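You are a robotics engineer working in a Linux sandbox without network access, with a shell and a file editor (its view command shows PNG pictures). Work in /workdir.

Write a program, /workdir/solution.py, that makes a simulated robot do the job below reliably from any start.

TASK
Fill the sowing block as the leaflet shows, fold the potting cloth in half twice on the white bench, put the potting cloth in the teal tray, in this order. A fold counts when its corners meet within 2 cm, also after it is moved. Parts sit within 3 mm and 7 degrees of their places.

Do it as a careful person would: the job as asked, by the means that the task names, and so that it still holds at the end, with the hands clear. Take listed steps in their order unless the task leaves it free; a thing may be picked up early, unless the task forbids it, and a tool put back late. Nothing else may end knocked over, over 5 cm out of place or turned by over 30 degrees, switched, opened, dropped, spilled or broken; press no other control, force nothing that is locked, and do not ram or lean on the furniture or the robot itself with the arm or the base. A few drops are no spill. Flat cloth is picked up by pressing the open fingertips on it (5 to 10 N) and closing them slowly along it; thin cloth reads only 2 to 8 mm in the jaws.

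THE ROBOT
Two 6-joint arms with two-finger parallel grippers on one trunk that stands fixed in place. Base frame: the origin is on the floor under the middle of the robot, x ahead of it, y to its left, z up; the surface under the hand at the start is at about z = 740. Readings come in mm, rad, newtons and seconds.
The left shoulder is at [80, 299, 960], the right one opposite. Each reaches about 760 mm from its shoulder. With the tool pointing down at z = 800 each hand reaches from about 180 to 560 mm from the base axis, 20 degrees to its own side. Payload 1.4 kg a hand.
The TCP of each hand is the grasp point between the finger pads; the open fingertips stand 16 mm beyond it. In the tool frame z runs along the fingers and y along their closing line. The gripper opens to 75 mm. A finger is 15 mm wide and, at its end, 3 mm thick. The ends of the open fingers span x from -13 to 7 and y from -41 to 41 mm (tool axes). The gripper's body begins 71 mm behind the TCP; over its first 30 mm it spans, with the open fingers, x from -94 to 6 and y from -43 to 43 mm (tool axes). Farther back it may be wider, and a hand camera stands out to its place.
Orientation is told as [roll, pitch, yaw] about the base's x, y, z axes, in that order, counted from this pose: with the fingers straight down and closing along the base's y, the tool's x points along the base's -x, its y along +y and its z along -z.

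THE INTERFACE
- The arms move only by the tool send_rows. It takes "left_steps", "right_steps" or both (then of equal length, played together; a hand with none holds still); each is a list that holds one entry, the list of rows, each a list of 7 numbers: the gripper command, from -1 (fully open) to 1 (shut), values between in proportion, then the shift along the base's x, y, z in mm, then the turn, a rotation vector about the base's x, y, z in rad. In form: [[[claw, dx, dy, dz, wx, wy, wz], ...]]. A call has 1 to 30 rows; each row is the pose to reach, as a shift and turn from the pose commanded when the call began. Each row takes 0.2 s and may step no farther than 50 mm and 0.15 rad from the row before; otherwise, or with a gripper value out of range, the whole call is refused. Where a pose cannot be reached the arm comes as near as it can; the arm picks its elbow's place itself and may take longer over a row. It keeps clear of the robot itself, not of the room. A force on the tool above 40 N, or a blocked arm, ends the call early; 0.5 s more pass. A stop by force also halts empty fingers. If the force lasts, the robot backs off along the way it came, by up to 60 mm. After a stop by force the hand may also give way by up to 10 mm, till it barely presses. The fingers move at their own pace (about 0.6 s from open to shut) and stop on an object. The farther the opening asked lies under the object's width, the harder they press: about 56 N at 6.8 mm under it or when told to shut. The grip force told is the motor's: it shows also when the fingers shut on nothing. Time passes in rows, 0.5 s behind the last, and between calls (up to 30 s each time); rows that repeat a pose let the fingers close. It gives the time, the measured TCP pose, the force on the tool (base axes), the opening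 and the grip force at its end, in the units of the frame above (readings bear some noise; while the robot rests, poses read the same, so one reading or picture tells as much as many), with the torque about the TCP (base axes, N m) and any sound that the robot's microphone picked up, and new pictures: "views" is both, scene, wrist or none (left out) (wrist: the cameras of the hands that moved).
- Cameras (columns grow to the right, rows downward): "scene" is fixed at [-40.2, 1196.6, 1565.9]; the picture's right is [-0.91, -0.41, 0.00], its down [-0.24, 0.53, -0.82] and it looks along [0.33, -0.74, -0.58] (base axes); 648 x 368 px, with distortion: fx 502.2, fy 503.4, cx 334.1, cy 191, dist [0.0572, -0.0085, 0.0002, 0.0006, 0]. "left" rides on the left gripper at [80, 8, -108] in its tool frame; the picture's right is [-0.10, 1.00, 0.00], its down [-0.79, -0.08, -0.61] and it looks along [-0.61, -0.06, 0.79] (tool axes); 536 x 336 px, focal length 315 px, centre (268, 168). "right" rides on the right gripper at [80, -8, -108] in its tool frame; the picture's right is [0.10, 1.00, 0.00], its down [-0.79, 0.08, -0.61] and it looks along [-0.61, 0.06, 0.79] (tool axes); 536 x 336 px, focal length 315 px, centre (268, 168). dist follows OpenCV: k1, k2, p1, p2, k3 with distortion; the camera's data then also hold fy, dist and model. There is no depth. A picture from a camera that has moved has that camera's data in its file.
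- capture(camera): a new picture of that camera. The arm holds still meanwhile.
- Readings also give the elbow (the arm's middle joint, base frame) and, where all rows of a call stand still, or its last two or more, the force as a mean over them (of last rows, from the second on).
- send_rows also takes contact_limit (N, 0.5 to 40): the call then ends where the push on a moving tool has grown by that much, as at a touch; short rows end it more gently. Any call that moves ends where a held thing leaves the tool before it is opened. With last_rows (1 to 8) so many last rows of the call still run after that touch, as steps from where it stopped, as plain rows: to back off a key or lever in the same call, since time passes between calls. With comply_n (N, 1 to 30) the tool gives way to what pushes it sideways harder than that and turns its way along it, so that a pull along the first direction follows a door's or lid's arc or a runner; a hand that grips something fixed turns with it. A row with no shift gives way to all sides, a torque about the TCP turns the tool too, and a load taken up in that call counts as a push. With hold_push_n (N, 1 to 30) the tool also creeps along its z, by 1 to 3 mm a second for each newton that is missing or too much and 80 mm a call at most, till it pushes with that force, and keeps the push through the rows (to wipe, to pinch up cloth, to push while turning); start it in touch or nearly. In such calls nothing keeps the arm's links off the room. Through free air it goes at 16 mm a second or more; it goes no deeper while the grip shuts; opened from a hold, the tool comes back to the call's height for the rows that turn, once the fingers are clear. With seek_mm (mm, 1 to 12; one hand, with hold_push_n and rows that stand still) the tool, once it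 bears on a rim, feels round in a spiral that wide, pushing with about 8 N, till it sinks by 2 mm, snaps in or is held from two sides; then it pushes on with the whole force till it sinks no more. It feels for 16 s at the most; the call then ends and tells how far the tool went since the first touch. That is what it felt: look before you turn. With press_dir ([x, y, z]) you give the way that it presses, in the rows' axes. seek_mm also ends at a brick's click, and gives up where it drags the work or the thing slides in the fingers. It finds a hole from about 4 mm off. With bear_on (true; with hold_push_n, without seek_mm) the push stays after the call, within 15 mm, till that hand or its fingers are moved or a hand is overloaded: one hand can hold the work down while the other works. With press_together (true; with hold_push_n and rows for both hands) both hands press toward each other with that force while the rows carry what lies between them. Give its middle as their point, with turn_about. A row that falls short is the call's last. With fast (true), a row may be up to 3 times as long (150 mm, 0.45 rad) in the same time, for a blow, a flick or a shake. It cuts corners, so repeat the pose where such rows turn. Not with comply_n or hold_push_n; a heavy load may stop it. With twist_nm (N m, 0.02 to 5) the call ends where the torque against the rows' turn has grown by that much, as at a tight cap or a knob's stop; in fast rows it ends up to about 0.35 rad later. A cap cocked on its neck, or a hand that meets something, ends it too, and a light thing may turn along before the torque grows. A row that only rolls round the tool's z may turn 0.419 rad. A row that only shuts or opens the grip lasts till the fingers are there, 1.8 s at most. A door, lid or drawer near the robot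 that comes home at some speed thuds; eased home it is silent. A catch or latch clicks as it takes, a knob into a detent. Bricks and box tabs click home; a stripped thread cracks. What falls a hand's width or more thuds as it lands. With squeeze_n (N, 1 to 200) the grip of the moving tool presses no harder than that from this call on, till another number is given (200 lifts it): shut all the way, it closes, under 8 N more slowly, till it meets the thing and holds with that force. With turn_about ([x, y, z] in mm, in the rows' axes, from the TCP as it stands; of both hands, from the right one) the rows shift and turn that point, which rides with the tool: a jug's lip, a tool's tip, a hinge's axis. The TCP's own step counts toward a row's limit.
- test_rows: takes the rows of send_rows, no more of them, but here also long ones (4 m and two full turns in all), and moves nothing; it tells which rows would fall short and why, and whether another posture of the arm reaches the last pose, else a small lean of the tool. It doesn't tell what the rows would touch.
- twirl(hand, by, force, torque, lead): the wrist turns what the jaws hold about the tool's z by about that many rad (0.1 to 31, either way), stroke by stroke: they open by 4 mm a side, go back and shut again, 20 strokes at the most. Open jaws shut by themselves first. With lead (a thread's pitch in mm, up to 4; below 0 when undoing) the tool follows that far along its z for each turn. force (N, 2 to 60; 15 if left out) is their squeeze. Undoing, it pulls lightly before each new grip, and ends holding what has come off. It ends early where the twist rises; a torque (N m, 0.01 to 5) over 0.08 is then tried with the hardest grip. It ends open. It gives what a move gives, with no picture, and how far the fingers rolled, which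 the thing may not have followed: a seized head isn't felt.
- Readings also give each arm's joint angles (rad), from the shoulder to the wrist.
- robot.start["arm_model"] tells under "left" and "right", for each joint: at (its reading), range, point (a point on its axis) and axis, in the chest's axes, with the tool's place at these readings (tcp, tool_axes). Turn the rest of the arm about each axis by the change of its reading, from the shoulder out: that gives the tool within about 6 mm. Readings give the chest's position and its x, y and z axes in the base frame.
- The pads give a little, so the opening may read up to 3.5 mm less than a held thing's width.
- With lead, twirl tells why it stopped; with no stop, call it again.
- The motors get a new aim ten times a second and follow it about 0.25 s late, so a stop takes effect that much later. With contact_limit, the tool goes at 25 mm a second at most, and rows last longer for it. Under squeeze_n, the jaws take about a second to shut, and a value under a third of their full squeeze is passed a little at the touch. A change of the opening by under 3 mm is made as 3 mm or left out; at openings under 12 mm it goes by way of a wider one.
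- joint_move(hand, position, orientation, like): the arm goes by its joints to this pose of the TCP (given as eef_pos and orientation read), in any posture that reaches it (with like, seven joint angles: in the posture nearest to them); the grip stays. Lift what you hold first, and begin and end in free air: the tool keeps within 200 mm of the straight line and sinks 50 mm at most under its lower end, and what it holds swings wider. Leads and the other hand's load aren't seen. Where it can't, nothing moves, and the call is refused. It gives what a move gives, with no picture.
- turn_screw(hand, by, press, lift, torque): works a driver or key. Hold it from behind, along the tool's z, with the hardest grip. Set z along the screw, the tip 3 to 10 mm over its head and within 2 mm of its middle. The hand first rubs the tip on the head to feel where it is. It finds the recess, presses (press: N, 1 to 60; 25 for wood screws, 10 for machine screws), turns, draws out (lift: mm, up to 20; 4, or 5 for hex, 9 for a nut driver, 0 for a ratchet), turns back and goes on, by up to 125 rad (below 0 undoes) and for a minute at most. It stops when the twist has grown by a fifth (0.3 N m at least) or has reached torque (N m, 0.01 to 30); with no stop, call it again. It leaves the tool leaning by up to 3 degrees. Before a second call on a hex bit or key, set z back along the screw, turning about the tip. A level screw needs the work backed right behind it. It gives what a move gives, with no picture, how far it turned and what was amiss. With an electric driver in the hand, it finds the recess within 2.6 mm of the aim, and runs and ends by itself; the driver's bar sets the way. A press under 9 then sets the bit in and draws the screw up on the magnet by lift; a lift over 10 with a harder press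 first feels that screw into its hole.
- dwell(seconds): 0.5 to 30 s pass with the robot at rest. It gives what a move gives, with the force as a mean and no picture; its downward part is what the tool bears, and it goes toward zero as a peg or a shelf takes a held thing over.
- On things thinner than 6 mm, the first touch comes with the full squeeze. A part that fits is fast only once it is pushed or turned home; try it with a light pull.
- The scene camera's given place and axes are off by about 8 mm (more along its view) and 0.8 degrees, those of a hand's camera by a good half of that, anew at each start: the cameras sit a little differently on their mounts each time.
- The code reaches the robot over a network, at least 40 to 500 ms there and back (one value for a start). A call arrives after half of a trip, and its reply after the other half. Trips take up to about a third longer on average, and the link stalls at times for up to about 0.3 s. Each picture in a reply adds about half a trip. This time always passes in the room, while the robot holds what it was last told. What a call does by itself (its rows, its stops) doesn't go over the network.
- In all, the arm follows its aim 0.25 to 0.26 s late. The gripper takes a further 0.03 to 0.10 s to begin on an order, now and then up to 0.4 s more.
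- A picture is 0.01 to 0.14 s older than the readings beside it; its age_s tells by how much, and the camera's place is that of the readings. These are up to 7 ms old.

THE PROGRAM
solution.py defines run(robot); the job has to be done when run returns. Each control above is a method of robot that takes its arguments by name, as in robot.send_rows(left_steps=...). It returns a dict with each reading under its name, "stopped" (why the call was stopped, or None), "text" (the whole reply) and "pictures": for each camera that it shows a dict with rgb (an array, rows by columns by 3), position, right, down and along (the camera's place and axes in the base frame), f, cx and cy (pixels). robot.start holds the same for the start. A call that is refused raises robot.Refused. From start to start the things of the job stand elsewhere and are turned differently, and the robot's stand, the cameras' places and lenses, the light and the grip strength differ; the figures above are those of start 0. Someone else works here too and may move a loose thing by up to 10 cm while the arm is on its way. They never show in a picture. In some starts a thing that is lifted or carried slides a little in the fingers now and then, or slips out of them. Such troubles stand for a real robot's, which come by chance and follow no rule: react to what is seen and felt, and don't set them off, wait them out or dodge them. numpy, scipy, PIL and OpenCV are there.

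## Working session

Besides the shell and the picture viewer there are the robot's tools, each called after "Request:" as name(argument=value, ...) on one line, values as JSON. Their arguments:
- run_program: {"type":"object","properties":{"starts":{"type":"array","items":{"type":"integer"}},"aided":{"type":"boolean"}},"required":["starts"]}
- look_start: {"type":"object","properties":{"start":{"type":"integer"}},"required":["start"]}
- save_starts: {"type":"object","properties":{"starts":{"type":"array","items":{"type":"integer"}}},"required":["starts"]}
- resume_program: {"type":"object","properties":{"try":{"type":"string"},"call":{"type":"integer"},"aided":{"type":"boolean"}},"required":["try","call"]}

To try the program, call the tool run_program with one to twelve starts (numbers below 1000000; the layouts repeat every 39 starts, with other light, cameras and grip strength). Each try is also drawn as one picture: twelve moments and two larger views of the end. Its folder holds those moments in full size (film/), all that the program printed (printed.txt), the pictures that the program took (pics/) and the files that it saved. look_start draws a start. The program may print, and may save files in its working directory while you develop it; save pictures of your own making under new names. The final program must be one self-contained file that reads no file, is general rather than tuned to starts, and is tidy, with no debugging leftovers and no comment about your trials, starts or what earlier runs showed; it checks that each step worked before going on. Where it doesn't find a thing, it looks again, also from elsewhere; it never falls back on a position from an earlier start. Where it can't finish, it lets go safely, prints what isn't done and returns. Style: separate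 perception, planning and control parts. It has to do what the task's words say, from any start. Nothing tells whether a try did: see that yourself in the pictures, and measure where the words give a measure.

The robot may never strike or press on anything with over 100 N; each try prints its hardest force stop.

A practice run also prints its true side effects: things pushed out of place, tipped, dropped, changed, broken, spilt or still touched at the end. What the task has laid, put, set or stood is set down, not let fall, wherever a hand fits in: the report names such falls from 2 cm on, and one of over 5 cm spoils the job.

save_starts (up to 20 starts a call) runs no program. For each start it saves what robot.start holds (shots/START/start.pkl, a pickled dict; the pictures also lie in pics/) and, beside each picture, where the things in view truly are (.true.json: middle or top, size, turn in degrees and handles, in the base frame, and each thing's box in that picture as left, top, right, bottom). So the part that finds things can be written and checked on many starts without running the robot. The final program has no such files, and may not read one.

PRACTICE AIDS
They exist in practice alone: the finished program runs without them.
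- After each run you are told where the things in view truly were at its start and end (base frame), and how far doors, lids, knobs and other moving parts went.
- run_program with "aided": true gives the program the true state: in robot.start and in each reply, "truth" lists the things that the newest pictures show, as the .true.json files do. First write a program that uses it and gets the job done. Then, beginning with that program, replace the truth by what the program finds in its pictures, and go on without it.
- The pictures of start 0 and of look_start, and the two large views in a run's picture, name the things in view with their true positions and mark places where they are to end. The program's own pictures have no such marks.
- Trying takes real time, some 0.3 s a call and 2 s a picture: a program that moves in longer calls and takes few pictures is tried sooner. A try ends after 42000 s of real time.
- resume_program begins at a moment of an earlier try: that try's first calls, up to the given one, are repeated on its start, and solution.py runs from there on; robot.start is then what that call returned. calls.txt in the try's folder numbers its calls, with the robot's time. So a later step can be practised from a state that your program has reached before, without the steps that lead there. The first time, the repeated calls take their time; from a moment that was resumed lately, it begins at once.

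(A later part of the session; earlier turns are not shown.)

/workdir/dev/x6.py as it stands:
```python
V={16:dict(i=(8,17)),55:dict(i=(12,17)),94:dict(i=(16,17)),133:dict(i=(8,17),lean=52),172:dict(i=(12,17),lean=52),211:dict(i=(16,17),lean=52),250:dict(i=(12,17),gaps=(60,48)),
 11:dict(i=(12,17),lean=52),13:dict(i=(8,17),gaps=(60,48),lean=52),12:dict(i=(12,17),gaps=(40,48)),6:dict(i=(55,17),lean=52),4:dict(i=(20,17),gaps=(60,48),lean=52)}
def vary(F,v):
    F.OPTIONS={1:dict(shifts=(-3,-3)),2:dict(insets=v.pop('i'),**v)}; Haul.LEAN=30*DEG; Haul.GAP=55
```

```bash
cd /workdir && wc -l src/* dev/cw.py dev/x6.py dev/devhead.py && cat src/46_folds.py
```

```text
   152 src/00_head.py
   145 src/10_things.py
    90 src/12_parts.py
   318 src/20_see.py
   111 src/25_seeparts.py
    94 src/28_seecloth.py
   135 src/40_plan.py
   161 src/44_grasps.py
   271 src/46_folds.py
   162 src/60_control.py
    38 src/64_press.py
   197 src/70_survey.py
   172 src/74_fill.py
    74 src/76_watch.py
   135 src/78_fold.py
    24 dev/cw.py
     4 dev/x6.py
    25 dev/devhead.py
  2308 total


# ======================================================================================================
# Planning: work on the cloth
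# ======================================================================================================

def border_of(low, high, count=7):
    """Points around a level rectangle."""
    points = grid_of(np.linspace(low[0], high[0], count), np.linspace(low[1], high[1], count), [0])
    return points[(np.isin(points[:, 0], (low[0], high[0]))) | np.isin(points[:, 1], (low[1], high[1]))]


class Site:
    """The bench's front edge and the things around the cloth: the filled block, the tray and the leaflet behind the block."""

    def __init__(self, edge, block, tray):
        self.edge, self.tray = edge, tray
        leaning = pose_of([block[0, 3] + 80, 0, BENCH], about(1, 20 * DEG)) @ pose_of([100, 330, 100])
        self.boxes = {"block": (block, np.r_[Block.HALF, 72]), "tray": (tray, np.r_[Tray.OUTER.half, Tray.RIM - BENCH]),
                      "leaflet": (leaning, np.array([100, 400, 200]))}

    def room(self, points, names=None):
        distances = [box_distance(apply(np.linalg.inv(pose), points), half)
                     for name, (pose, half) in self.boxes.items() if names is None or name in names]
        return np.minimum.reduce(distances)

    def strains(self, rig, tools, gap, names=None):
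        """How far tool poses go past the comfortable limits of an arm and its surroundings; 2 is too far."""
        kinematics, joints = rig.kinematics, rig.joints_for(tools, 1)
        miss = np.linalg.norm(rig.tool(joints)[..., :3, 3] - tools[..., :3, 3], axis=-1)
        past = np.maximum(kinematics.LIMITS[:, 0] + [0.05, 0.05, 0.2, 0.05, 0.05, 0.07] - joints, joints - kinematics.LIMITS[:, 1] + 0.06)
        balls = Hand.balls(gap)
        balls = balls[balls[:, 2] < -10][::3]
        centres = apply(tools, balls[:, :3])
        room = np.minimum(self.room(centres, names), centres[..., 2] - BENCH + 6) - balls[:, 3]
        others = np.stack([(miss - 4) / 3, (14 - body_clearance(kinematics, joints, gap)) / 4, (12 - room.min(-1)) / 4], -1)
        return np.maximum(np.concatenate([past / [0.02, 0.02, 0.08, 0.025, 0.02, 0.025], others], -1), 0), joints


def best_values(rate, seeds, steps):
    """Least squares over stacked trials; rate gives strains and dislikes. Returns values and their worst strain."""
    def misses(trials):
        return np.concatenate([part.reshape(len(trials), -1) for part in rate(trials)], 1)

    def slopes(values):
        table = misses(values + np.r_[np.zeros((1, len(steps))), np.diag(steps * 0.02)])
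        return (table[1:] - table[0]).T / (steps * 0.02)

    fits = [least_squares(lambda values: misses(values[None])[0], seed, slopes, x_scale=steps, max_nfev=40, ftol=1e-3) for seed in seeds]
    values = min(fits, key=lambda fit: fit.cost).x
    return values, rate(values[None])[0].max()


def leaving(tool):
    """The way out of the laid cloth: back along the fingers, then up."""
    back = tool @ pose_of([0, 0, -35])
    return np.stack([back, shifted(back, 85 * UP)], -3)


class Fold:
    """Both hands pinch up a ridge across the cloth, lift it till the two halves hang, and lay these down trailing.

    The ridge's frame has y along the ridge and x toward the half that ends on top. The values of a plan are the
    place and yaw of that frame at the end and, for both hands, the tilt along the ridge at the pinch and
    afterwards, and the lean toward the trailing cloth when lifted, at touchdown and at the end.
    """

    SKIM = 50.0

    def __init__(self, site, rigs, spots, facings, gaps, trailing, half):
        self.site, self.rigs, self.gaps, self.half = site, rigs, gaps, half
        along = unit(np.cross(spots[0] - spots[1], UP))
        self.ridge = frame_at(np.mean(spots, 0), heading(along * np.sign(along @ trailing)))
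        self.offsets = apply(np.linalg.inv(self.ridge), spots)[:, 1]
        self.yaws = np.sign(self.offsets) * facings * 90 * DEG
        hang = half[0] - 24
        high, slope = hang + 45, 20 + (hang - 47) / np.tan(37 * DEG)
        self.touchdown = slope + self.SKIM + 10
        # Share of the way to the laying frame, x in it, height, step apart, share of the second tilt and of the three leans.
        self.stations = np.array([
            [0, 0, 110, 40, 0, 0, 0, 0], [0, 0, 45, 0, 0, 0, 0, 0], [0, 0, 0, 0, 0, 0, 0, 0], [0, 0, high, 0, 0.2, 1, 0, 0],
            [1, self.touchdown, high, 0, 1, 0, 1, 0], [1, self.touchdown, hang + 10, 0, 1, 0, 1, 0],
            [1, slope + self.SKIM, hang - 20, 0, 1, 0, 0.9, 0.1], [1, slope, hang - 25, 0, 1, 0, 0.7, 0.3],
            [1, 20, 22, 0, 1, 0, 0, 1], [1, 0, 8, 0, 1, 0, 0, 1]])

    def between(self, first, counts):
        """So many stations on each leg from the given station on."""
        legs = zip(self.stations[first:], self.stations[first + 1:], counts)
        return np.concatenate([np.linspace(start, end, count + 1)[1:] for start, end, count in legs])

    def frames(self, values, stations):
        start, share = place_of(self.ridge), stations[:, 0]
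        end = values[..., None, :3] + about(2, values[..., 2])[..., None, :, 0] * (stations[:, 1] / np.maximum(share, 1e-9))[:, None]
        turn = wrap(end[..., 2] - start[2])
        frames = frame_at(start + (end - start) * share[:, None], start[2] + turn * share)
        return shifted(frames, stations[:, 2:3] * UP)

    def tools(self, values, stations):
        frames, courses = self.frames(values, stations), []
        for hand, (offset, yaw) in enumerate(zip(self.offsets, self.yaws)):
            tilts, leans = values[..., 3 + hand:7:2], values[..., 7 + hand::2]
            tilt = tilts[..., :1] + (tilts[..., 1:] - tilts[..., :1]) * stations[:, 4]
            axes = frames[..., :3, :3] @ about(1, -leans @ stations[:, 5:].T) @ about(2, yaw) @ about(1, np.pi - tilt)
            tips = frames[..., :3, 3] + frames[..., :3, 1] * (offset + np.sign(offset) * stations[:, 3:4])
            courses.append(Hand.on_tips(tips, axes))
        return courses

    def strains(self, values):
        stations = np.r_[self.stations[:1], self.between(0, (1, 1, 2, 5, 1, 1, 1, 2, 1))]
        parts, balls = [], []
        for rig, gap, tools in zip(self.rigs, self.gaps, self.tools(values, stations)):
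            strains, joints = self.site.strains(rig, np.concatenate([tools, leaving(tools[:, -1])], 1), gap)
            parts.append(strains)
            balls.append(arm_balls(rig.kinematics, joints))
        frames, width = self.frames(values, stations), self.half[1]
        hanging = apply(frames[:, 4:10], grid_of([0], np.linspace(-width, width, 7), [35 - self.stations[3, 2]]))
        swept = apply(frames[:, -1], border_of([-10, -width], [self.touchdown + 15, width], 9))
        laid = apply(frames[:, -1], border_of([-10, -width], [self.half[0] - 10, width], 2))
        cloth = [(18 - room_between(*balls)) / 4, (25 - self.site.room(hanging, ("block", "leaflet"))) / 10,
                 (6 - self.site.room(swept)) / 12, (self.site.edge + 4 - laid[..., 0]) / 8, (TRUNK_HALF[0] + 20 - swept[..., 0]) / 15]
        return np.concatenate([np.maximum(part, 0).reshape(len(values), -1) for part in parts + cloth], 1)

    def plan(self, liked, leeway, steadiness):
        """The values nearest to the liked ones that the arms can carry out; steadiness is the leeway between the two tilts."""
        def rate(values):
            return self.strains(values), np.c_[(values - liked) / leeway, (values[:, 5:7] - values[:, 3:5]) / steadiness]

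        self.values, strain = best_values(rate, liked + leeway * np.array([[0], [0.7], [-0.7]]), leeway)
        return strain


def first_fold(site, rigs, cloth, shifts=(-3, -3)):
    """Across the open cloth's middle, laid away from the robot: the far half ends below, and its hem peeps out."""
    spots = apply(cloth.frame, [[shifts[0], 126, 0], [shifts[1], -134, 0]])
    fold = Fold(site, rigs, spots, np.array([-1, -1]), (48, 48), -cloth.frame[:3, 0], Cloth.OPEN.half)
    liked = np.r_[max(site.edge + 175, 420), -60, np.array([180, 12, 12, 12, 12, 0, 0, 0, 0, 20, 20]) * DEG]
    return fold, fold.plan(liked, np.r_[20, 70, np.array([6, 6, 6, 8, 8, 10, 10, 10, 10, 8, 8]) * DEG], 3 * DEG)


def second_fold(site, rigs, strip, shifts=(-2, -1), insets=(28, 10), gaps=(48, 48), lean=36):
    """Across the strip's middle, with one hand by the first fold and one on the lower hem, laid toward the robot."""
    fold_side, open_side = apply(np.linalg.inv(strip.frame), strip.points)[[12, 2], 0]
    spots = apply(strip.frame, [[fold_side + insets[0], shifts[0], 0], [open_side - insets[1], shifts[1], 0]])
    fold = Fold(site, rigs, spots, np.array([-1, -1]), gaps, strip.frame[:3, 1], Cloth.STRIP.half[::-1])
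    liked = np.r_[max(site.edge + 30, 310), strip.frame[1, 3], np.array([0, 24, 24, 24, 24, 0, 0, 0, 0, lean, lean]) * DEG]
    return fold, fold.plan(liked, np.r_[40, 40, np.array([20, 6, 6, 8, 8, 15, 15, 15, 15, 8, 8]) * DEG], 3 * DEG)


class Slide:
    """One hand presses its open fingertips on the cloth and takes it along an arc over the bench.

    The spot is chosen so that a plain pull there gives the wanted turn, since a twist makes the layers slip. The
    values of a plan are the cloth's place and yaw at the end, the spot and the hand's yaw in the cloth's frame,
    and the hand's tilt at the start and at the end.
    """

    def __init__(self, site, rig, cloth, low, high):
        self.site, self.rig, self.start, self.half = site, rig, place_of(cloth.frame), cloth.outline.half
        self.low, self.high = np.array(low), np.array(high)

    def frames(self, values, shares):
        turn = wrap(values[..., 2:3] - self.start[2])
        chord = ((values[..., :2] - self.start[:2]) @ [1, 1j])[..., None]
        part = chord * np.exp(0.5j * turn * (shares - 1)) * shares * np.sinc(shares * turn / 2 / np.pi) / np.sinc(turn / 2 / np.pi)
        return frame_at(self.start[:2] + np.stack([part.real, part.imag], -1), self.start[2] + turn * shares)

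    def tools(self, values, shares):
        hands = self.frames(values, shares) @ pose_of(values[..., None, 3:6] * [1, 1, 0], about(2, values[..., 5:6]))
        tilt = values[..., 6:7] + (values[..., 7:8] - values[..., 6:7]) * shares
        return Hand.on_tips(hands[..., :3, 3], hands[..., :3, :3] @ about(1, np.pi - tilt))

    def strains(self, values):
        shares = np.linspace(0, 1, 6)
        tools = self.tools(values, shares)
        arm = self.site.strains(self.rig, np.concatenate([tools, shifted(tools[:, [0, -1]], 110 * UP)], 1), Hand.OPEN)[0]
        tips = values[:, None, 3:5] + about(2, values[:, 5])[:, None, :2, 1] * [[39], [-39]]
        border = apply(self.frames(values, shares), border_of(-self.half, self.half, 9))
        room, ahead = self.site.room(border), border[..., 0] - self.site.edge
        parts = [arm, (self.low - tips) / 4, (tips - self.high) / 4, (np.minimum(room[:, :1], 10) - room) / 8,
                 (np.minimum(ahead[:, :1], 0) - ahead) / 25]
        return np.concatenate([np.maximum(part, 0).reshape(len(values), -1) for part in parts], 1)

    def dislikes(self, values):
        """The twist that the fingertips must add to the pull, and how far they are from the cloth's leading side."""
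        turn, radius = wrap(values[:, 2] - self.start[2]), 0.54 * np.linalg.norm(self.half)
        way = (values[:, :2] - self.start[:2]) @ [1, 1j] * np.exp(-1j * (self.start[2] + turn / 2)) / np.sinc(turn / 2 / np.pi)
        effort = np.hypot(np.abs(way), turn * radius) + 5
        pull = np.conj(values[:, 3:5] @ [1, 1j]) * way
        return np.c_[(turn * radius**2 - pull.imag) / effort / 25, (0.8 * self.half.min() * np.abs(way) - pull.real) / effort / 70]

    def plan(self, goal, leeway):
        """The plan that comes nearest to the goal's place and yaw; gives its cost and its worst strain."""
        def rate(values):
            return self.strains(values), np.c_[(values[:, :3] - goal) / leeway, self.dislikes(values), values[:, 6:] / (35 * DEG)]

        turn = wrap(goal[2] - self.start[2])
        facing = heading((goal[:2] + self.start[:2]) / 2 - self.rig.kinematics.base[:2]) - self.start[2] - turn / 2
        seeds = [np.r_[goal, 0, 0, facing + swing, 0.2, 0.2] for swing in (0, -0.8, 0.8)]
        self.values, strain = best_values(rate, seeds, np.r_[leeway, 30, 30, 0.3, 0.2, 0.2])
        return sum((part**2).sum() for part in rate(self.values[None])), strain


def best_slide(site, rigs, cloth, goal, leeway):
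    """The better arm's slide toward the goal, with the fingertips on all layers and off the springy folds."""
    half = cloth.outline.half
    low, high = 30 - half, half - 30
    if cloth.outline is not Cloth.OPEN:
        low[0] += 15
    if cloth.outline is Cloth.PACKET:
        high[1] -= 15
    slides = [Slide(site, rig, cloth, low, high) for rig in rigs]
    ratings = [slide.plan(goal, leeway) for slide in slides]
    best = ratings.index(min(ratings))
    return slides[best], ratings[best][1]


class Haul:
    """A hand grips the packet across its last fold, raises that edge and trails the rest over the tray's rim.

    The goal is the packet's frame in the tray. The values of a plan are the hand's tilt along the fold at the grip
    and at the end, and its lean toward the trailing cloth.
    """

    GAP, HIGH = 50.0, 65.0
    LEAN, BITE, SIDE = 40 * DEG, (-6, 20), 0

    def __init__(self, site, rig, packet, goal, facing):
        self.site, self.rig, self.facing = site, rig, facing
        fold = packet.frame @ pose_of([apply(np.linalg.inv(packet.frame), packet.points[12])[0], self.SIDE, 0])
        goal = goal @ pose_of([0, self.SIDE, 0])
        # The frame, x and height of the lower fingertip, the gap, and the share of the second tilt and lean.
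        stations = [(fold, self.BITE[0] - 25, 110, self.GAP, 0), (fold, self.BITE[0] - 20, 35, self.GAP, 0), (fold, self.BITE[0], 1, self.GAP, 0),
                    (fold, self.BITE[1], 1, 0, 0), (fold, 0, self.HIGH, 0, 0.1), (goal, 85, self.HIGH, 0, 0.5), (goal, -25, self.HIGH, 0, 0.9),
                    (goal, -66, 30, 0, 1), (goal, -70, 12, 0, 1)]
        self.frames = np.array([frame @ pose_of([x, 0, z]) for frame, x, z, _, _ in stations])
        self.gaps, self.shares = np.array([station[3:] for station in stations]).T

    def tools(self, values):
        tilt, lean = (values[..., k:k + 1] + (values[..., k + 1:k + 2] - values[..., k:k + 1]) * self.shares for k in (0, 2))
        leaning = self.frames[:, :3, :3] @ about(1, -lean)
        tips = self.frames[:, :3, 3] + leaning[..., 0] * self.gaps[:, None] / 2
        tools = Hand.on_tips(tips, leaning @ about(2, self.facing * np.pi / 2) @ about(1, np.pi - tilt))
        return np.concatenate([tools, leaving(tools[..., -1, :, :])], -3)

    def plan(self):
        """Gives the cost and the worst strain of the best plan."""
        def rate(values):
            tools = self.tools(values)
            strains = [self.site.strains(self.rig, tools[:, :3], self.GAP)[0], self.site.strains(self.rig, tools[:, 3:], 20, ("block", "leaflet"))[0]]
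            return np.concatenate(strains, 1), np.c_[(values - liked) / leeway, (values[:, 1] - values[:, 0]) / (15 * DEG)]

        liked, leeway = np.array([0, 0, self.LEAN, 28 * DEG]), np.array([25, 25, 3, 10]) * DEG
        self.values, strain = best_values(rate, [liked, liked + leeway * [1, 1, 0, -1]], leeway)
        return sum((part**2).sum() for part in rate(self.values[None])), strain


def best_haul(site, rig, packet):
    """The best haul into the tray, or None if the packet lies badly for it, and the place and yaw where it lies well."""
    plans = []
    for quarter, facing in itertools.product(range(4), (1, -1)):
        goal = frame_at(site.tray[:2, 3], heading(site.tray[:3, 0]) + quarter * np.pi / 2)
        if goal[1, 0] > 0.5:
            start = apply(goal, [240, 0, 0])
            start[0] = np.clip(start[0], site.edge + 130, 520)
            place = np.r_[start[:2], heading(start - apply(goal, [85, 0, 0]))]
            ready = abs(wrap(heading(packet.frame[:3, 0]) - heading(packet.frame[:3, 3] - apply(goal, [85, 0, 0])))) < 20 * DEG
            ready &= abs(wrap(heading(packet.frame[:3, 0]) - heading(goal[:3, 0]))) < 40 * DEG
            haul = Haul(site, rig, packet if ready else Trace(Cloth.PACKET, frame_at(place, place[2]), packet.offsets), goal, facing)
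            cost, strain = haul.plan()
            plans.append((cost + 3 * ~ready + (wrap(place[2] - heading(goal[:3, 0])) / (20 * DEG))**2, haul if ready and strain < 2 else None, place))
    return min(plans, key=lambda plan: plan[0])[1:]
```

```bash
cd /workdir && cat src/78_fold.py && cat dev/cw.py dev/x6.py dev/devhead.py dev/build.sh
```

```text
class Folding:
    """Folds the cloth twice and takes it to the tray."""

    HOLDING = 0.7
    OPTIONS={1:{},2:{}}  # DEV

    def __init__(self, workplace):
        self.workplace, self.body, self.watch = workplace, workplace.body, Watch(workplace)
        self.rigs = [arm.rig for arm in self.body.arms]
        self.cloth = None

    def hover(self, courses, gaps):
        """Bring the hands above the cloth, one after the other, and down to the second pose of their courses.

        Tells whether the cloth is still in its place.
        """
        for arm in self.body.arms:
            if len(courses) > 1 or arm not in courses:
                self.workplace.park(arm)
        for (arm, course), gap in zip(courses.items(), gaps):
            self.body.travel(arm, arm.rig.joints_for(course[0]), gap)
        self.body.follow_all({arm: course[1:2] for arm, course in courses.items()}, 20, rest=1)
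        if self.watch.unmoved(courses, self.cloth):
            return True
        self.rise(courses)
        return False

    def rise(self, arms):
        self.body.follow_all({arm: [shifted(arm.goal, max(CARRY_HEIGHT + 15 - arm.goal[2, 3], 1) * UP)] for arm in arms}, 15)

    def let_go(self, arms, gap=25.0):
        self.body.play({arm: arm.wanted[None] for arm in arms}, dict.fromkeys(arms, gap), rest=1, touching=True)
        self.body.follow_all({arm: leaving(arm.goal) for arm in arms}, 12)

    def slide(self, goal, leeway):
        """Take the cloth toward a place and yaw, as far as an arm can, and see where it has got to."""
        slide, strain = best_slide(self.watch.site, self.rigs, self.cloth, np.array(goal), np.array(leeway))
        say('slide',self.rigs.index(slide.rig),round(strain,1),slide.values/[1,1,DEG,1,1,DEG,DEG,DEG])  # DEV
        if strain > 2.5:
            raise Failure("no hand can shift the cloth")
        arm, frame = self.body.arms[self.rigs.index(slide.rig)], self.cloth.frame
        ends = slide.tools(slide.values, np.array([0.0, 1.0]))
        tools = slide.tools(slide.values, np.linspace(0, 1, len(poses_between(*ends, 7, 0.06)) + 1))
        if self.hover({arm: shifted(tools[0], np.outer([110, 45], UP))}, [Hand.OPEN]):
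            press = Press(self.body, {arm: tools[0]}, 6)
            press.slide(arm, tools)
            press.ease()
            self.rise([arm])
            frame = frame_at(slide.values, slide.values[2])
        self.cloth = self.watch.find_cloth(self.cloth.outline, frame)
        SHOT('slid')  # DEV

    def carry_out(self, fold, force):
        """Tells whether the hands got to take the cloth."""
        arms = self.body.arms

        def courses(stations):
            return dict(zip(arms, fold.tools(fold.values, stations)))

        if not self.hover(courses(fold.stations[:2]), fold.gaps):
            return False
        press = Press(self.body, {arm: course[0] for arm, course in courses(fold.stations[2:3]).items()}, force)
        press.pinch()
        press.ease()
        lift = fold.between(2, (12,))
        self.body.follow_all(courses(lift[:1]), 8, touching=True, rest=1)
        SHOT('pinched')  # DEV
        if min(arm.gap for arm in arms) < self.HOLDING:
            self.let_go(arms)
            return False
        self.body.follow_all(courses(np.r_[lift[1:], fold.between(3, (22,))]), 45)
        SHOT('hang')  # DEV
        self.body.follow_all(courses(fold.between(4, (3, 3, 4, 12, 3))), 45)
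        SHOT('laid')  # DEV
        self.let_go(arms)
        return True

    def fold(self, plan, goal, leeway, force, folded):
        """Slide the cloth to where it can be folded as planned, and fold it into the given outline."""
        for attempt in range(7):
            fold, strain = plan(self.watch.site, self.rigs, self.cloth)
            miss = place_of(self.cloth.frame) - goal
            say('plan',round(strain,1),np.round(fold.values/np.r_[1,1,[DEG]*11]).astype(int).tolist())  # DEV
            if strain > 1 + 0.2 * attempt or abs(wrap(miss[2])) > 13 * DEG:
                self.slide(goal, leeway)
            elif self.carry_out(fold, force):
                self.cloth = self.watch.find_cloth(folded, frame_at(fold.values, fold.values[2]) @ pose_of([folded.half[0] - 12, 0, 0]))
                SHOT('fold')  # DEV
                return
            else:
                self.cloth = self.watch.find_cloth(self.cloth.outline, self.cloth.frame)
        raise Failure("the hands do not get hold of the cloth")

    def haul(self, haul):
        """Tells whether the hand got to take the packet."""
        arm, tools = self.workplace.right, haul.tools(haul.values)
        say('haul',haul.facing,haul.values/DEG)  # DEV
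        if not self.hover({arm: tools[:2]}, [haul.GAP]):
            return False
        self.body.follow(arm, [shifted(tools[2], 5 * UP)], 10, rest=1)
        self.body.settle(arm, shifted(tools[2], 5 * UP), Hand.TIP * UP, 1.5, 2)
        self.body.follow(arm, tools[2:3], 5, touching=True)
        closing = np.array([nudged(tools[2], twist_between(*tools[2:4]) * share) for share in np.linspace(0.1, 1, 10)])
        self.body.play({arm: arm.rig.joints_for(closing)}, {arm: 0.0}, rest=2, touching=True)
        self.body.grip(arm, 0.0)
        SHOT('gripped')  # DEV
        if getattr(self,'trial',0): self.let_go([arm],40.); return True  # DEV
        self.body.follow(arm, tools[4:-2], 12)
        SHOT('in')  # DEV
        self.let_go([arm], 30.0)
        return True

    def put_away(self):
        for _ in range(7):
            self.watch.find_tray()
            haul, place = best_haul(self.watch.site, self.workplace.right.rig, self.cloth)
            if haul is None:
                self.slide(place, [40, 40, 6 * DEG])
            elif self.haul(haul):
                self.cloth = self.watch.find_cloth(Cloth.PACKET, haul.frames[-1] @ pose_of([70, 0, 0]))
                SHOT('tray')  # DEV
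                return
            else:
                self.cloth = self.watch.find_cloth(Cloth.PACKET, self.cloth.frame)
        raise Failure("the cloth does not get into the tray")

    def run(self):
        self.cloth = self.watch.survey()
        SHOT('start')  # DEV
        edge = self.watch.edge
        self.fold(lambda *a: first_fold(*a, **self.OPTIONS[1]), np.array([max(edge + 180, 460), -40, 0]), [15, 100, 8 * DEG], 12, Cloth.STRIP)
        self.fold(lambda *a: second_fold(*a, **self.OPTIONS[2]), np.array([max(edge + 175, 430), 0, -90 * DEG]), [30, 50, 6 * DEG], 15, Cloth.PACKET)
        self.put_away()
FARM={16:(309.1,319.4),55:(306.4,332.4),94:(301.1,256.2),133:(279.7,277.1),172:(293.9,264.8),211:(303.7,253.7),250:(324.6,272.0)}
ints=lambda a:' '.join('%d'%round(v) if v==v else '-' for v in np.ravel(a))
def setup(robot):
    global SHOT
    robot,W=begin(robot); F=Folding(W); T=robot.T; F.robot=robot
    F.number=next((k for k,v in FARM.items() if np.abs(np.array(robot.start['left_eef_pos'][:2])-v).max()<1.5),W.number)
    W.places={p:pose_of([*T[p.name]['centre'][:2],BENCH]) for p in PARTS if p.name in T}; init=Site.__init__
    def site(s,*a):
        init(s,*a); s.boxes.update({p.name:(P,np.array([16,16,80])) for p,P in W.places.items() if P[1,3]<260})
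    Site.__init__=site
    def shot(tag):
        W.body.read(robot.dwell(seconds=.5)); robot.capture(camera='scene'); t=T['potting cloth']; C=np.array(t['own_corners']); n=_CLOCK[0]
        if tag in('pinched','hang','laid','gripped','in'):
            for a in W.body.arms: robot.capture(camera=a.side)
        say('SHOT',tag,n,' '.join('%d,%d,%d'%tuple(c-[0,0,740]) for c in C),'top',int(t['top_z']-740),'g',W.left.gap,W.right.gap)
        if tag in('start','slid','fold','tray'):
            c=F.cloth; D=apply(np.linalg.inv(c.frame),C)[:,:2]; kind={Cloth.OPEN:'O',Cloth.STRIP:'S',Cloth.PACKET:'P'}[c.outline]
            d=lambda i,j:np.linalg.norm(C[i]-C[j]); sp=0 if kind=='O' else max(d(0,3),d(1,2)) if kind=='S' else max(d(i,j) for i in range(4) for j in range(4))
            say('RESULT',kind,tag,round(sp),'at',ints(place_of(c.frame)/[1,1,DEG]),'|',' '.join('%d,%d'%tuple(np.round(p)) for p in D)); say('OFFS',kind,' | '.join(map(ints,c.offsets.reshape(4,5))))
    SHOT=shot; return F
def run(robot):
    F=setup(robot); v=dict(V[F.number]); say('RESULT',v); vary(F,v)
    try: F.run()
    except Exception: say('RESULT FAILED',traceback.format_exc()[-300:]); SHOT('end')
V={16:dict(i=(8,17)),55:dict(i=(12,17)),94:dict(i=(16,17)),133:dict(i=(8,17),lean=52),172:dict(i=(12,17),lean=52),211:dict(i=(16,17),lean=52),250:dict(i=(12,17),gaps=(60,48)),
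 11:dict(i=(12,17),lean=52),13:dict(i=(8,17),gaps=(60,48),lean=52),12:dict(i=(12,17),gaps=(40,48)),6:dict(i=(55,17),lean=52),4:dict(i=(20,17),gaps=(60,48),lean=52)}
def vary(F,v):
    F.OPTIONS={1:dict(shifts=(-3,-3)),2:dict(insets=v.pop('i'),**v)}; Haul.LEAN=30*DEG; Haul.GAP=55
import pickle, time, traceback
_TXT=open('log.txt','w'); _CLOCK=[0,0]; LIMIT=[1300]
def say(*a): print(f'[{_CLOCK[0]} {_CLOCK[1]:.0f}s]',*a,file=_TXT,flush=True)
np.set_printoptions(precision=2,suppress=True,linewidth=200)
class Recorder:
    def __init__(s,robot):
        s.robot=robot; s.start=robot.start; s.Refused=robot.Refused; s.f=open('log.pkl','wb'); pickle.dump(('start',{},robot.start),s.f); s.T={}; s.note(robot.start)
    def note(s,r):
        for t in r.get('truth',[]): s.T.setdefault(t['name'],{}).update(t)
    def __getattr__(s,n):
        def call(**k):
            r=getattr(s.robot,n)(**k); pickle.dump((n,k,r),s.f); s.f.flush(); _CLOCK[0]+=1; _CLOCK[1]=r.get('time_s',_CLOCK[1]); s.note(r); s.last=r
            if _CLOCK[1]>LIMIT[0]: LIMIT[0]=1e9; raise TimeoutError('dev limit')
            if r.get('stopped') or (n=='send_rows' and 'out of reach' in r['text']): say('STOP',r['stopped'] or [l[:5]+l[l.find('(row'):] for l in r['text'].split(chr(10)) if 'out of reach' in l])
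            return r
        return call
def mark(view,tag,outline=None,pose=None,usable=None,pts=()):
    im=(view.edges**2-8).clip(0,255)
    if usable is not None: im[usable<.5]=im[usable<.5]*[1,.75,1]+[20,0,20]
    im=im.clip(0,255).astype(np.uint8)
    if outline is not None: pts=apply(pose,outline(apply(np.linalg.inv(pose),view.camera[:3,3]))[0])
    for u in (view.project(np.array(pts))+.5 if len(pts) else ()):
        if 0<=u[0]<im.shape[1] and 0<=u[1]<im.shape[0]: im[int(u[1]),int(u[0])]=(0,255,255)
    cv2.imwrite(f'm{_CLOCK[0]:04d}_{tag}.jpg',np.ascontiguousarray(im[::-1,::-1,::-1]),[1,92])
SHOT=lambda tag:None
#!/bin/bash
# build.sh [experiment.py] : dev build with recorder;  build.sh final : tidy build
cd /workdir
if [ "$1" = final ]; then cat src/*.py | grep -v '# DEV$' > solution.py; else
cat src/*.py dev/devhead.py > dev/lib.py
if [ -n "$1" ]; then (cd dev; cat lib.py cals.py "$@") > solution.py; else cat dev/lib.py dev/devrun.py > solution.py; fi; fi
python3 -m py_compile solution.py
```

```bash
cd /workdir && cat src/00_head.py src/10_things.py
```

```text
"""Fill the sowing block, fold the potting cloth twice and put it in the teal tray.

Lengths are in mm and angles in rad. Poses are 4x4 matrices, in the base frame unless said otherwise.
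The file runs from geometry and the models of the things through perception, planning and control to the job.
"""
import itertools
from dataclasses import dataclass

import cv2
import numpy as np
from scipy.optimize import least_squares
from scipy.spatial.transform import Rotation

DEG = np.pi / 180
UP = np.array([0.0, 0.0, 1.0])


class Failure(Exception):
    """A step that did not work."""


# ======================================================================================================
# Geometry
# ======================================================================================================

def rot(vector):
    return Rotation.from_rotvec(vector).as_matrix()


def rotvec(matrix):
    return Rotation.from_matrix(matrix).as_rotvec()


def unit(vectors):
    return vectors / np.maximum(np.linalg.norm(vectors, axis=-1, keepdims=True), 1e-9)


def wrap(angle):
    return (angle + np.pi) % (2 * np.pi) - np.pi


def heading(vector):
    return np.arctan2(vector[..., 1], vector[..., 0])


def grid_of(*axes):
    """All combinations of the values on the axes, one to a row."""
    return np.stack(np.meshgrid(*axes, indexing="ij"), -1).reshape(-1, len(axes)).astype(float)


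def about(axis, angles):
    """Turns about a coordinate axis, for one angle or an array of them."""
    i, j = (axis + 1) % 3, (axis + 2) % 3
    turns = np.zeros(np.shape(angles) + (3, 3))
    turns[..., axis, axis] = 1
    turns[..., i, i] = turns[..., j, j] = np.cos(angles)
    turns[..., j, i] = np.sin(angles)
    turns[..., i, j] = -np.sin(angles)
    return turns


def pose_of(position, axes=np.eye(3)):
    position = np.asarray(position, float)
    pose = np.zeros(np.broadcast_shapes(position.shape[:-1], axes.shape[:-2]) + (4, 4))
    pose[..., :3, :3], pose[..., :3, 3], pose[..., 3, 3] = axes, position, 1
    return pose


def apply(pose, points):
    """Points given in the pose's frame, in the outer frame; a stack of poses gives a stack of points."""
    points = np.asarray(points, float)
    origin = pose[..., :3, 3] if points.ndim == 1 else pose[..., None, :3, 3]
    return points @ np.swapaxes(pose[..., :3, :3], -1, -2) + origin


def nudged(pose, twist):
    """The pose shifted by twist[:3] and turned about its own origin by twist[3:], in outer axes."""
    return pose_of(pose[..., :3, 3] + twist[..., :3], rot(twist[..., 3:]) @ pose[..., :3, :3])


def twist_between(start, end):
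    turn = end[..., :3, :3] @ np.swapaxes(start[..., :3, :3], -1, -2)
    return np.concatenate([end[..., :3, 3] - start[..., :3, 3], rotvec(turn)], -1)


def shifted(pose, shift):
    return pose_of(pose[..., :3, 3] + shift, pose[..., :3, :3])


def tool_pose(position, yaw=0.0, tilt=0.0, lean=0.0):
    """Fingers down and closing across the yaw; tilt points them ahead, lean to the left."""
    return pose_of(position, about(2, yaw) @ about(0, lean) @ about(1, np.pi - np.asarray(tilt)))


def poses_between(start, end, step, turn=0.11):
    """Evenly spaced poses after start up to end."""
    twist = twist_between(start, end)
    size = np.linalg.norm(twist.reshape(-1, 2, 3), axis=2) / [step, turn]
    return np.array([nudged(start, twist * share) for share in np.linspace(0, 1, int(size.max()) + 2)[1:]])


class Kinematics:
    """An arm as heading, shoulder, elbow, wrist pitch, wrist swing and roll; works on stacks of poses."""

    LIMITS = np.array([[-2.4, 2.4], [-1.45, 1.95], [0.36, 2.7], [-1.2, 1.72], [-1.45, 1.45], [-1.93, 1.93]])

    def __init__(self, start, side):
        model = start["arm_model"][side]
        points, axes = np.array(model["point"]), np.array(model["axis"])
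        wrist = points[5] + axes[5] * ((points[6] - points[5]) @ axes[5])
        self.base = np.array(start["chest position"]) + [points[0, 0], points[0, 1], points[1, 2]]
        self.setback = np.linalg.norm((points[1] - points[0])[:2])
        self.links = np.linalg.norm([points[3] - points[1], points[4] - points[3], wrist - points[4]], axis=1)
        self.hand = np.array(model["tool_axes"]) @ (model["tcp"] - wrist)

    def chain(self, joints):
        """The places of shoulder, elbow, wrist pitch joint and wrist centre."""
        pitch = np.cumsum(joints[..., 1:4], -1)
        zero = np.zeros_like(pitch[..., :1])
        out = self.setback + np.cumsum(np.concatenate([zero, self.links * np.sin(pitch)], -1), -1)
        up = np.cumsum(np.concatenate([zero, self.links * np.cos(pitch)], -1), -1)
        return self.base + np.stack([out * np.cos(joints[..., :1]), out * np.sin(joints[..., :1]), up], -1)

    def forward(self, joints):
        axes = (about(2, joints[..., 0]) @ about(1, joints[..., 1:4].sum(-1))
                @ about(0, joints[..., 4]) @ about(2, joints[..., 5]))
        return pose_of(self.chain(joints)[..., 3, :] + axes @ self.hand, axes)

    def inverse(self, pose):
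        wrist = apply(pose, -self.hand) - self.base
        bearing = heading(wrist)
        axes = about(2, -bearing) @ pose[..., :3, :3]
        pitch = np.arctan2(axes[..., 0, 2], axes[..., 2, 2]) % (2 * np.pi)
        swing = -np.arcsin(np.clip(axes[..., 1, 2], -1, 1))
        roll = np.arctan2(axes[..., 1, 0], axes[..., 1, 1])
        upper, fore, last = self.links
        out = np.hypot(wrist[..., 0], wrist[..., 1]) - self.setback - last * np.sin(pitch)
        up = wrist[..., 2] - last * np.cos(pitch)
        elbow = np.arccos(np.clip((out**2 + up**2 - upper**2 - fore**2) / (2 * upper * fore), -1, 1))
        shoulder = np.arctan2(out, up) - np.arctan2(fore * np.sin(elbow), upper + fore * np.cos(elbow))
        return np.stack([bearing, shoulder, elbow, pitch - shoulder - elbow, swing, roll], -1)

    def levers(self, joints):
        """How hard the hand's weight turns each joint, in units of a 300 mm lever."""
        pose, chain = self.forward(joints), self.chain(joints)
        arms = apply(pose, [-44.0, 0.0, -130.0])[..., None, :] - chain
        plane = about(2, joints[..., 0])
        swing_axis = (plane @ about(1, joints[..., 1:4].sum(-1)))[..., 0]
        axes = np.stack([plane[..., 1]] * 3 + [swing_axis], -2)
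        levers = np.zeros(joints.shape)
        levers[..., 1:5] = (np.cross(arms, -UP) * axes).sum(-1) / 300
        return levers


# ======================================================================================================
# The things: hand, block and parts
# ======================================================================================================

BENCH = 740.0
TRUNK_MIDDLE, TRUNK_HALF = np.array([0.0, 0.0, 827.0]), np.array([160.0, 430.0, 33.0])


def line_points(start, end, step):
    """Points along a line, away from its ends, and its direction at each."""
    start, end = np.asarray(start, float), np.asarray(end, float)
    count = max(2, int(np.linalg.norm(end - start) / step))
    shares = np.arange(1, count + 1)[:, None] / (count + 1)
    return start + (end - start) * shares, np.tile(unit(end - start), (count, 1))


def box_distance(points, half):
    """Distance from points to a box around the origin; below zero inside."""
    beyond = np.abs(points) - half
    return np.linalg.norm(np.maximum(beyond, 0), axis=-1) + np.minimum(beyond.max(-1), 0)


def joined(pieces):
    return tuple(np.concatenate(column) for column in zip(*pieces))


class Hand:
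    """The gripper's shape in the tool frame."""

    OPEN = 75.0
    TIP = 16.0
    FINGER_OUTLINE = np.array([[6.4, 23, -50], [6, 7.2, -11.3], [5.9, 2.4, 16], [5, 0, 16], [-5.2, 0, 16],
                               [-17.2, 0, 2.9], [-40.7, 0, -33]])

    @classmethod
    def outline(cls, gap):
        corners = [(cls.FINGER_OUTLINE + [0, gap / 2, 0]) * [1, side, 1] for side in (1, -1)]
        return joined(line_points(a, b, 2.5) for finger in corners for a, b in zip(finger, finger[1:]))

    @classmethod
    def hulls(cls, gap):
        """Convex pieces that together cover what the hand's own camera sees of it."""
        tip = [[6, 0, 16], [6, 2.4, 16], [-5.2, 0, 16], [-17.2, 0, 2.9], [6, 7.2, -11.3], [6, 0, -11.3], [-27, 0, -12]]
        root = [[6, 7.2, -11.3], [6, 0, -11.3], [-27, 0, -12], [6.4, 23, -50], [6.4, 24, -70], [6, 0, -70], [-65, 0, -70]]
        plate = grid_of([8, -30], [-70, 70], [-63, -75])
        return [(np.array(piece) + [0, gap / 2, 0]) * [1, side, 1] for piece in (tip, root) for side in (1, -1)] + [plate]

    @classmethod
    def balls(cls, gap):
        """Rows of x, y, z and radius that fill the fingers, the body and the camera."""
        rows = []
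        for z in (14.5, 9, 2, -6, -15, -25, -36, -48, -58):
            back = np.interp(z, [-47, -33, -14, 4, 16], [-88, -58, -38, -19, -7])
            radius = np.interp(z, [-50, -11, 16], [23, 7.2, 2.6]) / 2
            for x in np.linspace(back + radius, 6 - radius, int((6 - back) / (4 + radius)) + 1):
                rows += [[x, side * (gap / 2 + radius), z, radius] for side in (1, -1)]
        rows += [[x, y, -77, 15] for x in (-82, -57, -32, -7) for y in (-42, -14, 14, 42)]
        rows += [[x, 0, -122, 9] for x in (0, 18, 36, 54, 72)]
        return np.array(rows + [[90, 0, -122, 24], [-44, 0, -115, 36], [-44, 0, -185, 70]])

    @classmethod
    def on_tips(cls, tips, axes):
        """Tool poses with the fingers' ends over the given points and their lowest corner at that height."""
        corners = apply(pose_of(np.zeros(3), axes), grid_of([-5.2, 5.9], [-4, 4], [0]))
        return pose_of(tips - axes[..., 2] * cls.TIP - corners[..., 2].min(-1)[..., None] * UP, axes)


class Block:
    """The sowing block. Its frame lies in the middle of its top, with y toward the colour marks."""

    HALF = np.array([128.0, 58.0])
    HEIGHT = 28.0
    TOP = BENCH + HEIGHT
    CHAMFER = 1.2
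    HOLE_DEPTH = 18.0
    HOLES = np.array([[x, y, 0.0] for y in (30, -30) for x in (-102, -51, 0, 51, 102)])
    BORES = np.array([24, 24, 24, 24, 24, 38, 32, 28, 31, 26]) / 2
    CORNERS = np.c_[HALF * [[-1, -1], [1, -1], [1, 1], [-1, 1]], np.zeros(4)]

    @classmethod
    def outline(cls, eye):
        """The edges seen from a point: points and directions."""
        pieces = []
        for a, b in zip(cls.CORNERS, np.roll(cls.CORNERS, -1, 0)):
            pieces.append(line_points(a, b, 4))
            if (eye - a) @ np.cross(b - a, UP) > 0:
                pieces.append(line_points(a - cls.HEIGHT * UP, b - cls.HEIGHT * UP, 4))
        for hole in cls.HOLES[:5]:
            mark = hole + [[-12, 16.5, 0.2], [12, 16.5, 0.2], [12, 25, 0.2], [-12, 25, 0.2]]
            pieces += [line_points(a, b, 3) for a, b in zip(mark, np.roll(mark, -1, 0))]
        turns = about(2, np.arange(32) * np.pi / 16)
        for hole, bore in zip(cls.HOLES, cls.BORES):
            inner = hole + turns[..., 0] * bore - cls.CHAMFER * UP
            covered = ((eye - inner) * turns[..., 0]).sum(1) > (eye - inner)[:, 2]
            pieces.append((np.where(covered[:, None], hole + turns[..., 0] * (bore + cls.CHAMFER), inner), turns[..., 1]))
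        return joined(pieces)

    @classmethod
    def hull(cls):
        return np.r_[cls.CORNERS, cls.CORNERS - cls.HEIGHT * UP]

    @classmethod
    def distance(cls, points):
        """Distance from points in the block's frame to its body."""
        return box_distance(points + cls.HEIGHT / 2 * UP, np.r_[cls.HALF, cls.HEIGHT / 2])


class Outline:
    """A level rectangle by half its size, with five stations on each side from +x round to -y; bulges move them outward."""

    def __init__(self, half, bulges=0.0):
        self.half = np.array(half, float)
        self.normals = np.repeat(about(2, np.arange(4) * np.pi / 2)[..., 0], 5, 0)
        along = np.cross(UP, self.normals) * np.tile([-0.9, -0.45, 0, 0.45, 0.9], 4)[:, None]
        self.points = (self.normals + along) * np.r_[half, 0] + self.normals * np.reshape(bulges, (-1, 1))


class Cloth:
    """The potting cloth with its wavy hem: open, folded once and folded twice. The last fold lies at -x of its frame."""

    TOP = BENCH + 1
    OPEN = Outline([171, 162], [[1, 0, 7, 2, 1], [-5, -12, -8, -7, 0], [1, -10, -6, -6, 2], [-1, -1, 8, 5, 5]])
    STRIP = Outline([84, 162])
    PACKET = Outline([81, 85])


class Tray:
    """The teal tray. Its frame lies on the bench under its middle."""

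    INNER = np.array([107.0, 117.0])
    OUTER = Outline(INNER + 4)
    FLOOR, RIM = BENCH + 4, BENCH + 25


def frame_at(position, yaw):
    """A level pose on the open cloth's top."""
    position = np.asarray(position, float)
    return pose_of(np.concatenate([position[..., :2], np.full(position.shape[:-1] + (1,), Cloth.TOP)], -1), about(2, yaw))


def place_of(frame):
    """The x, y and yaw of a level frame."""
    return np.r_[frame[:2, 3], heading(frame[:3, 0])]
```

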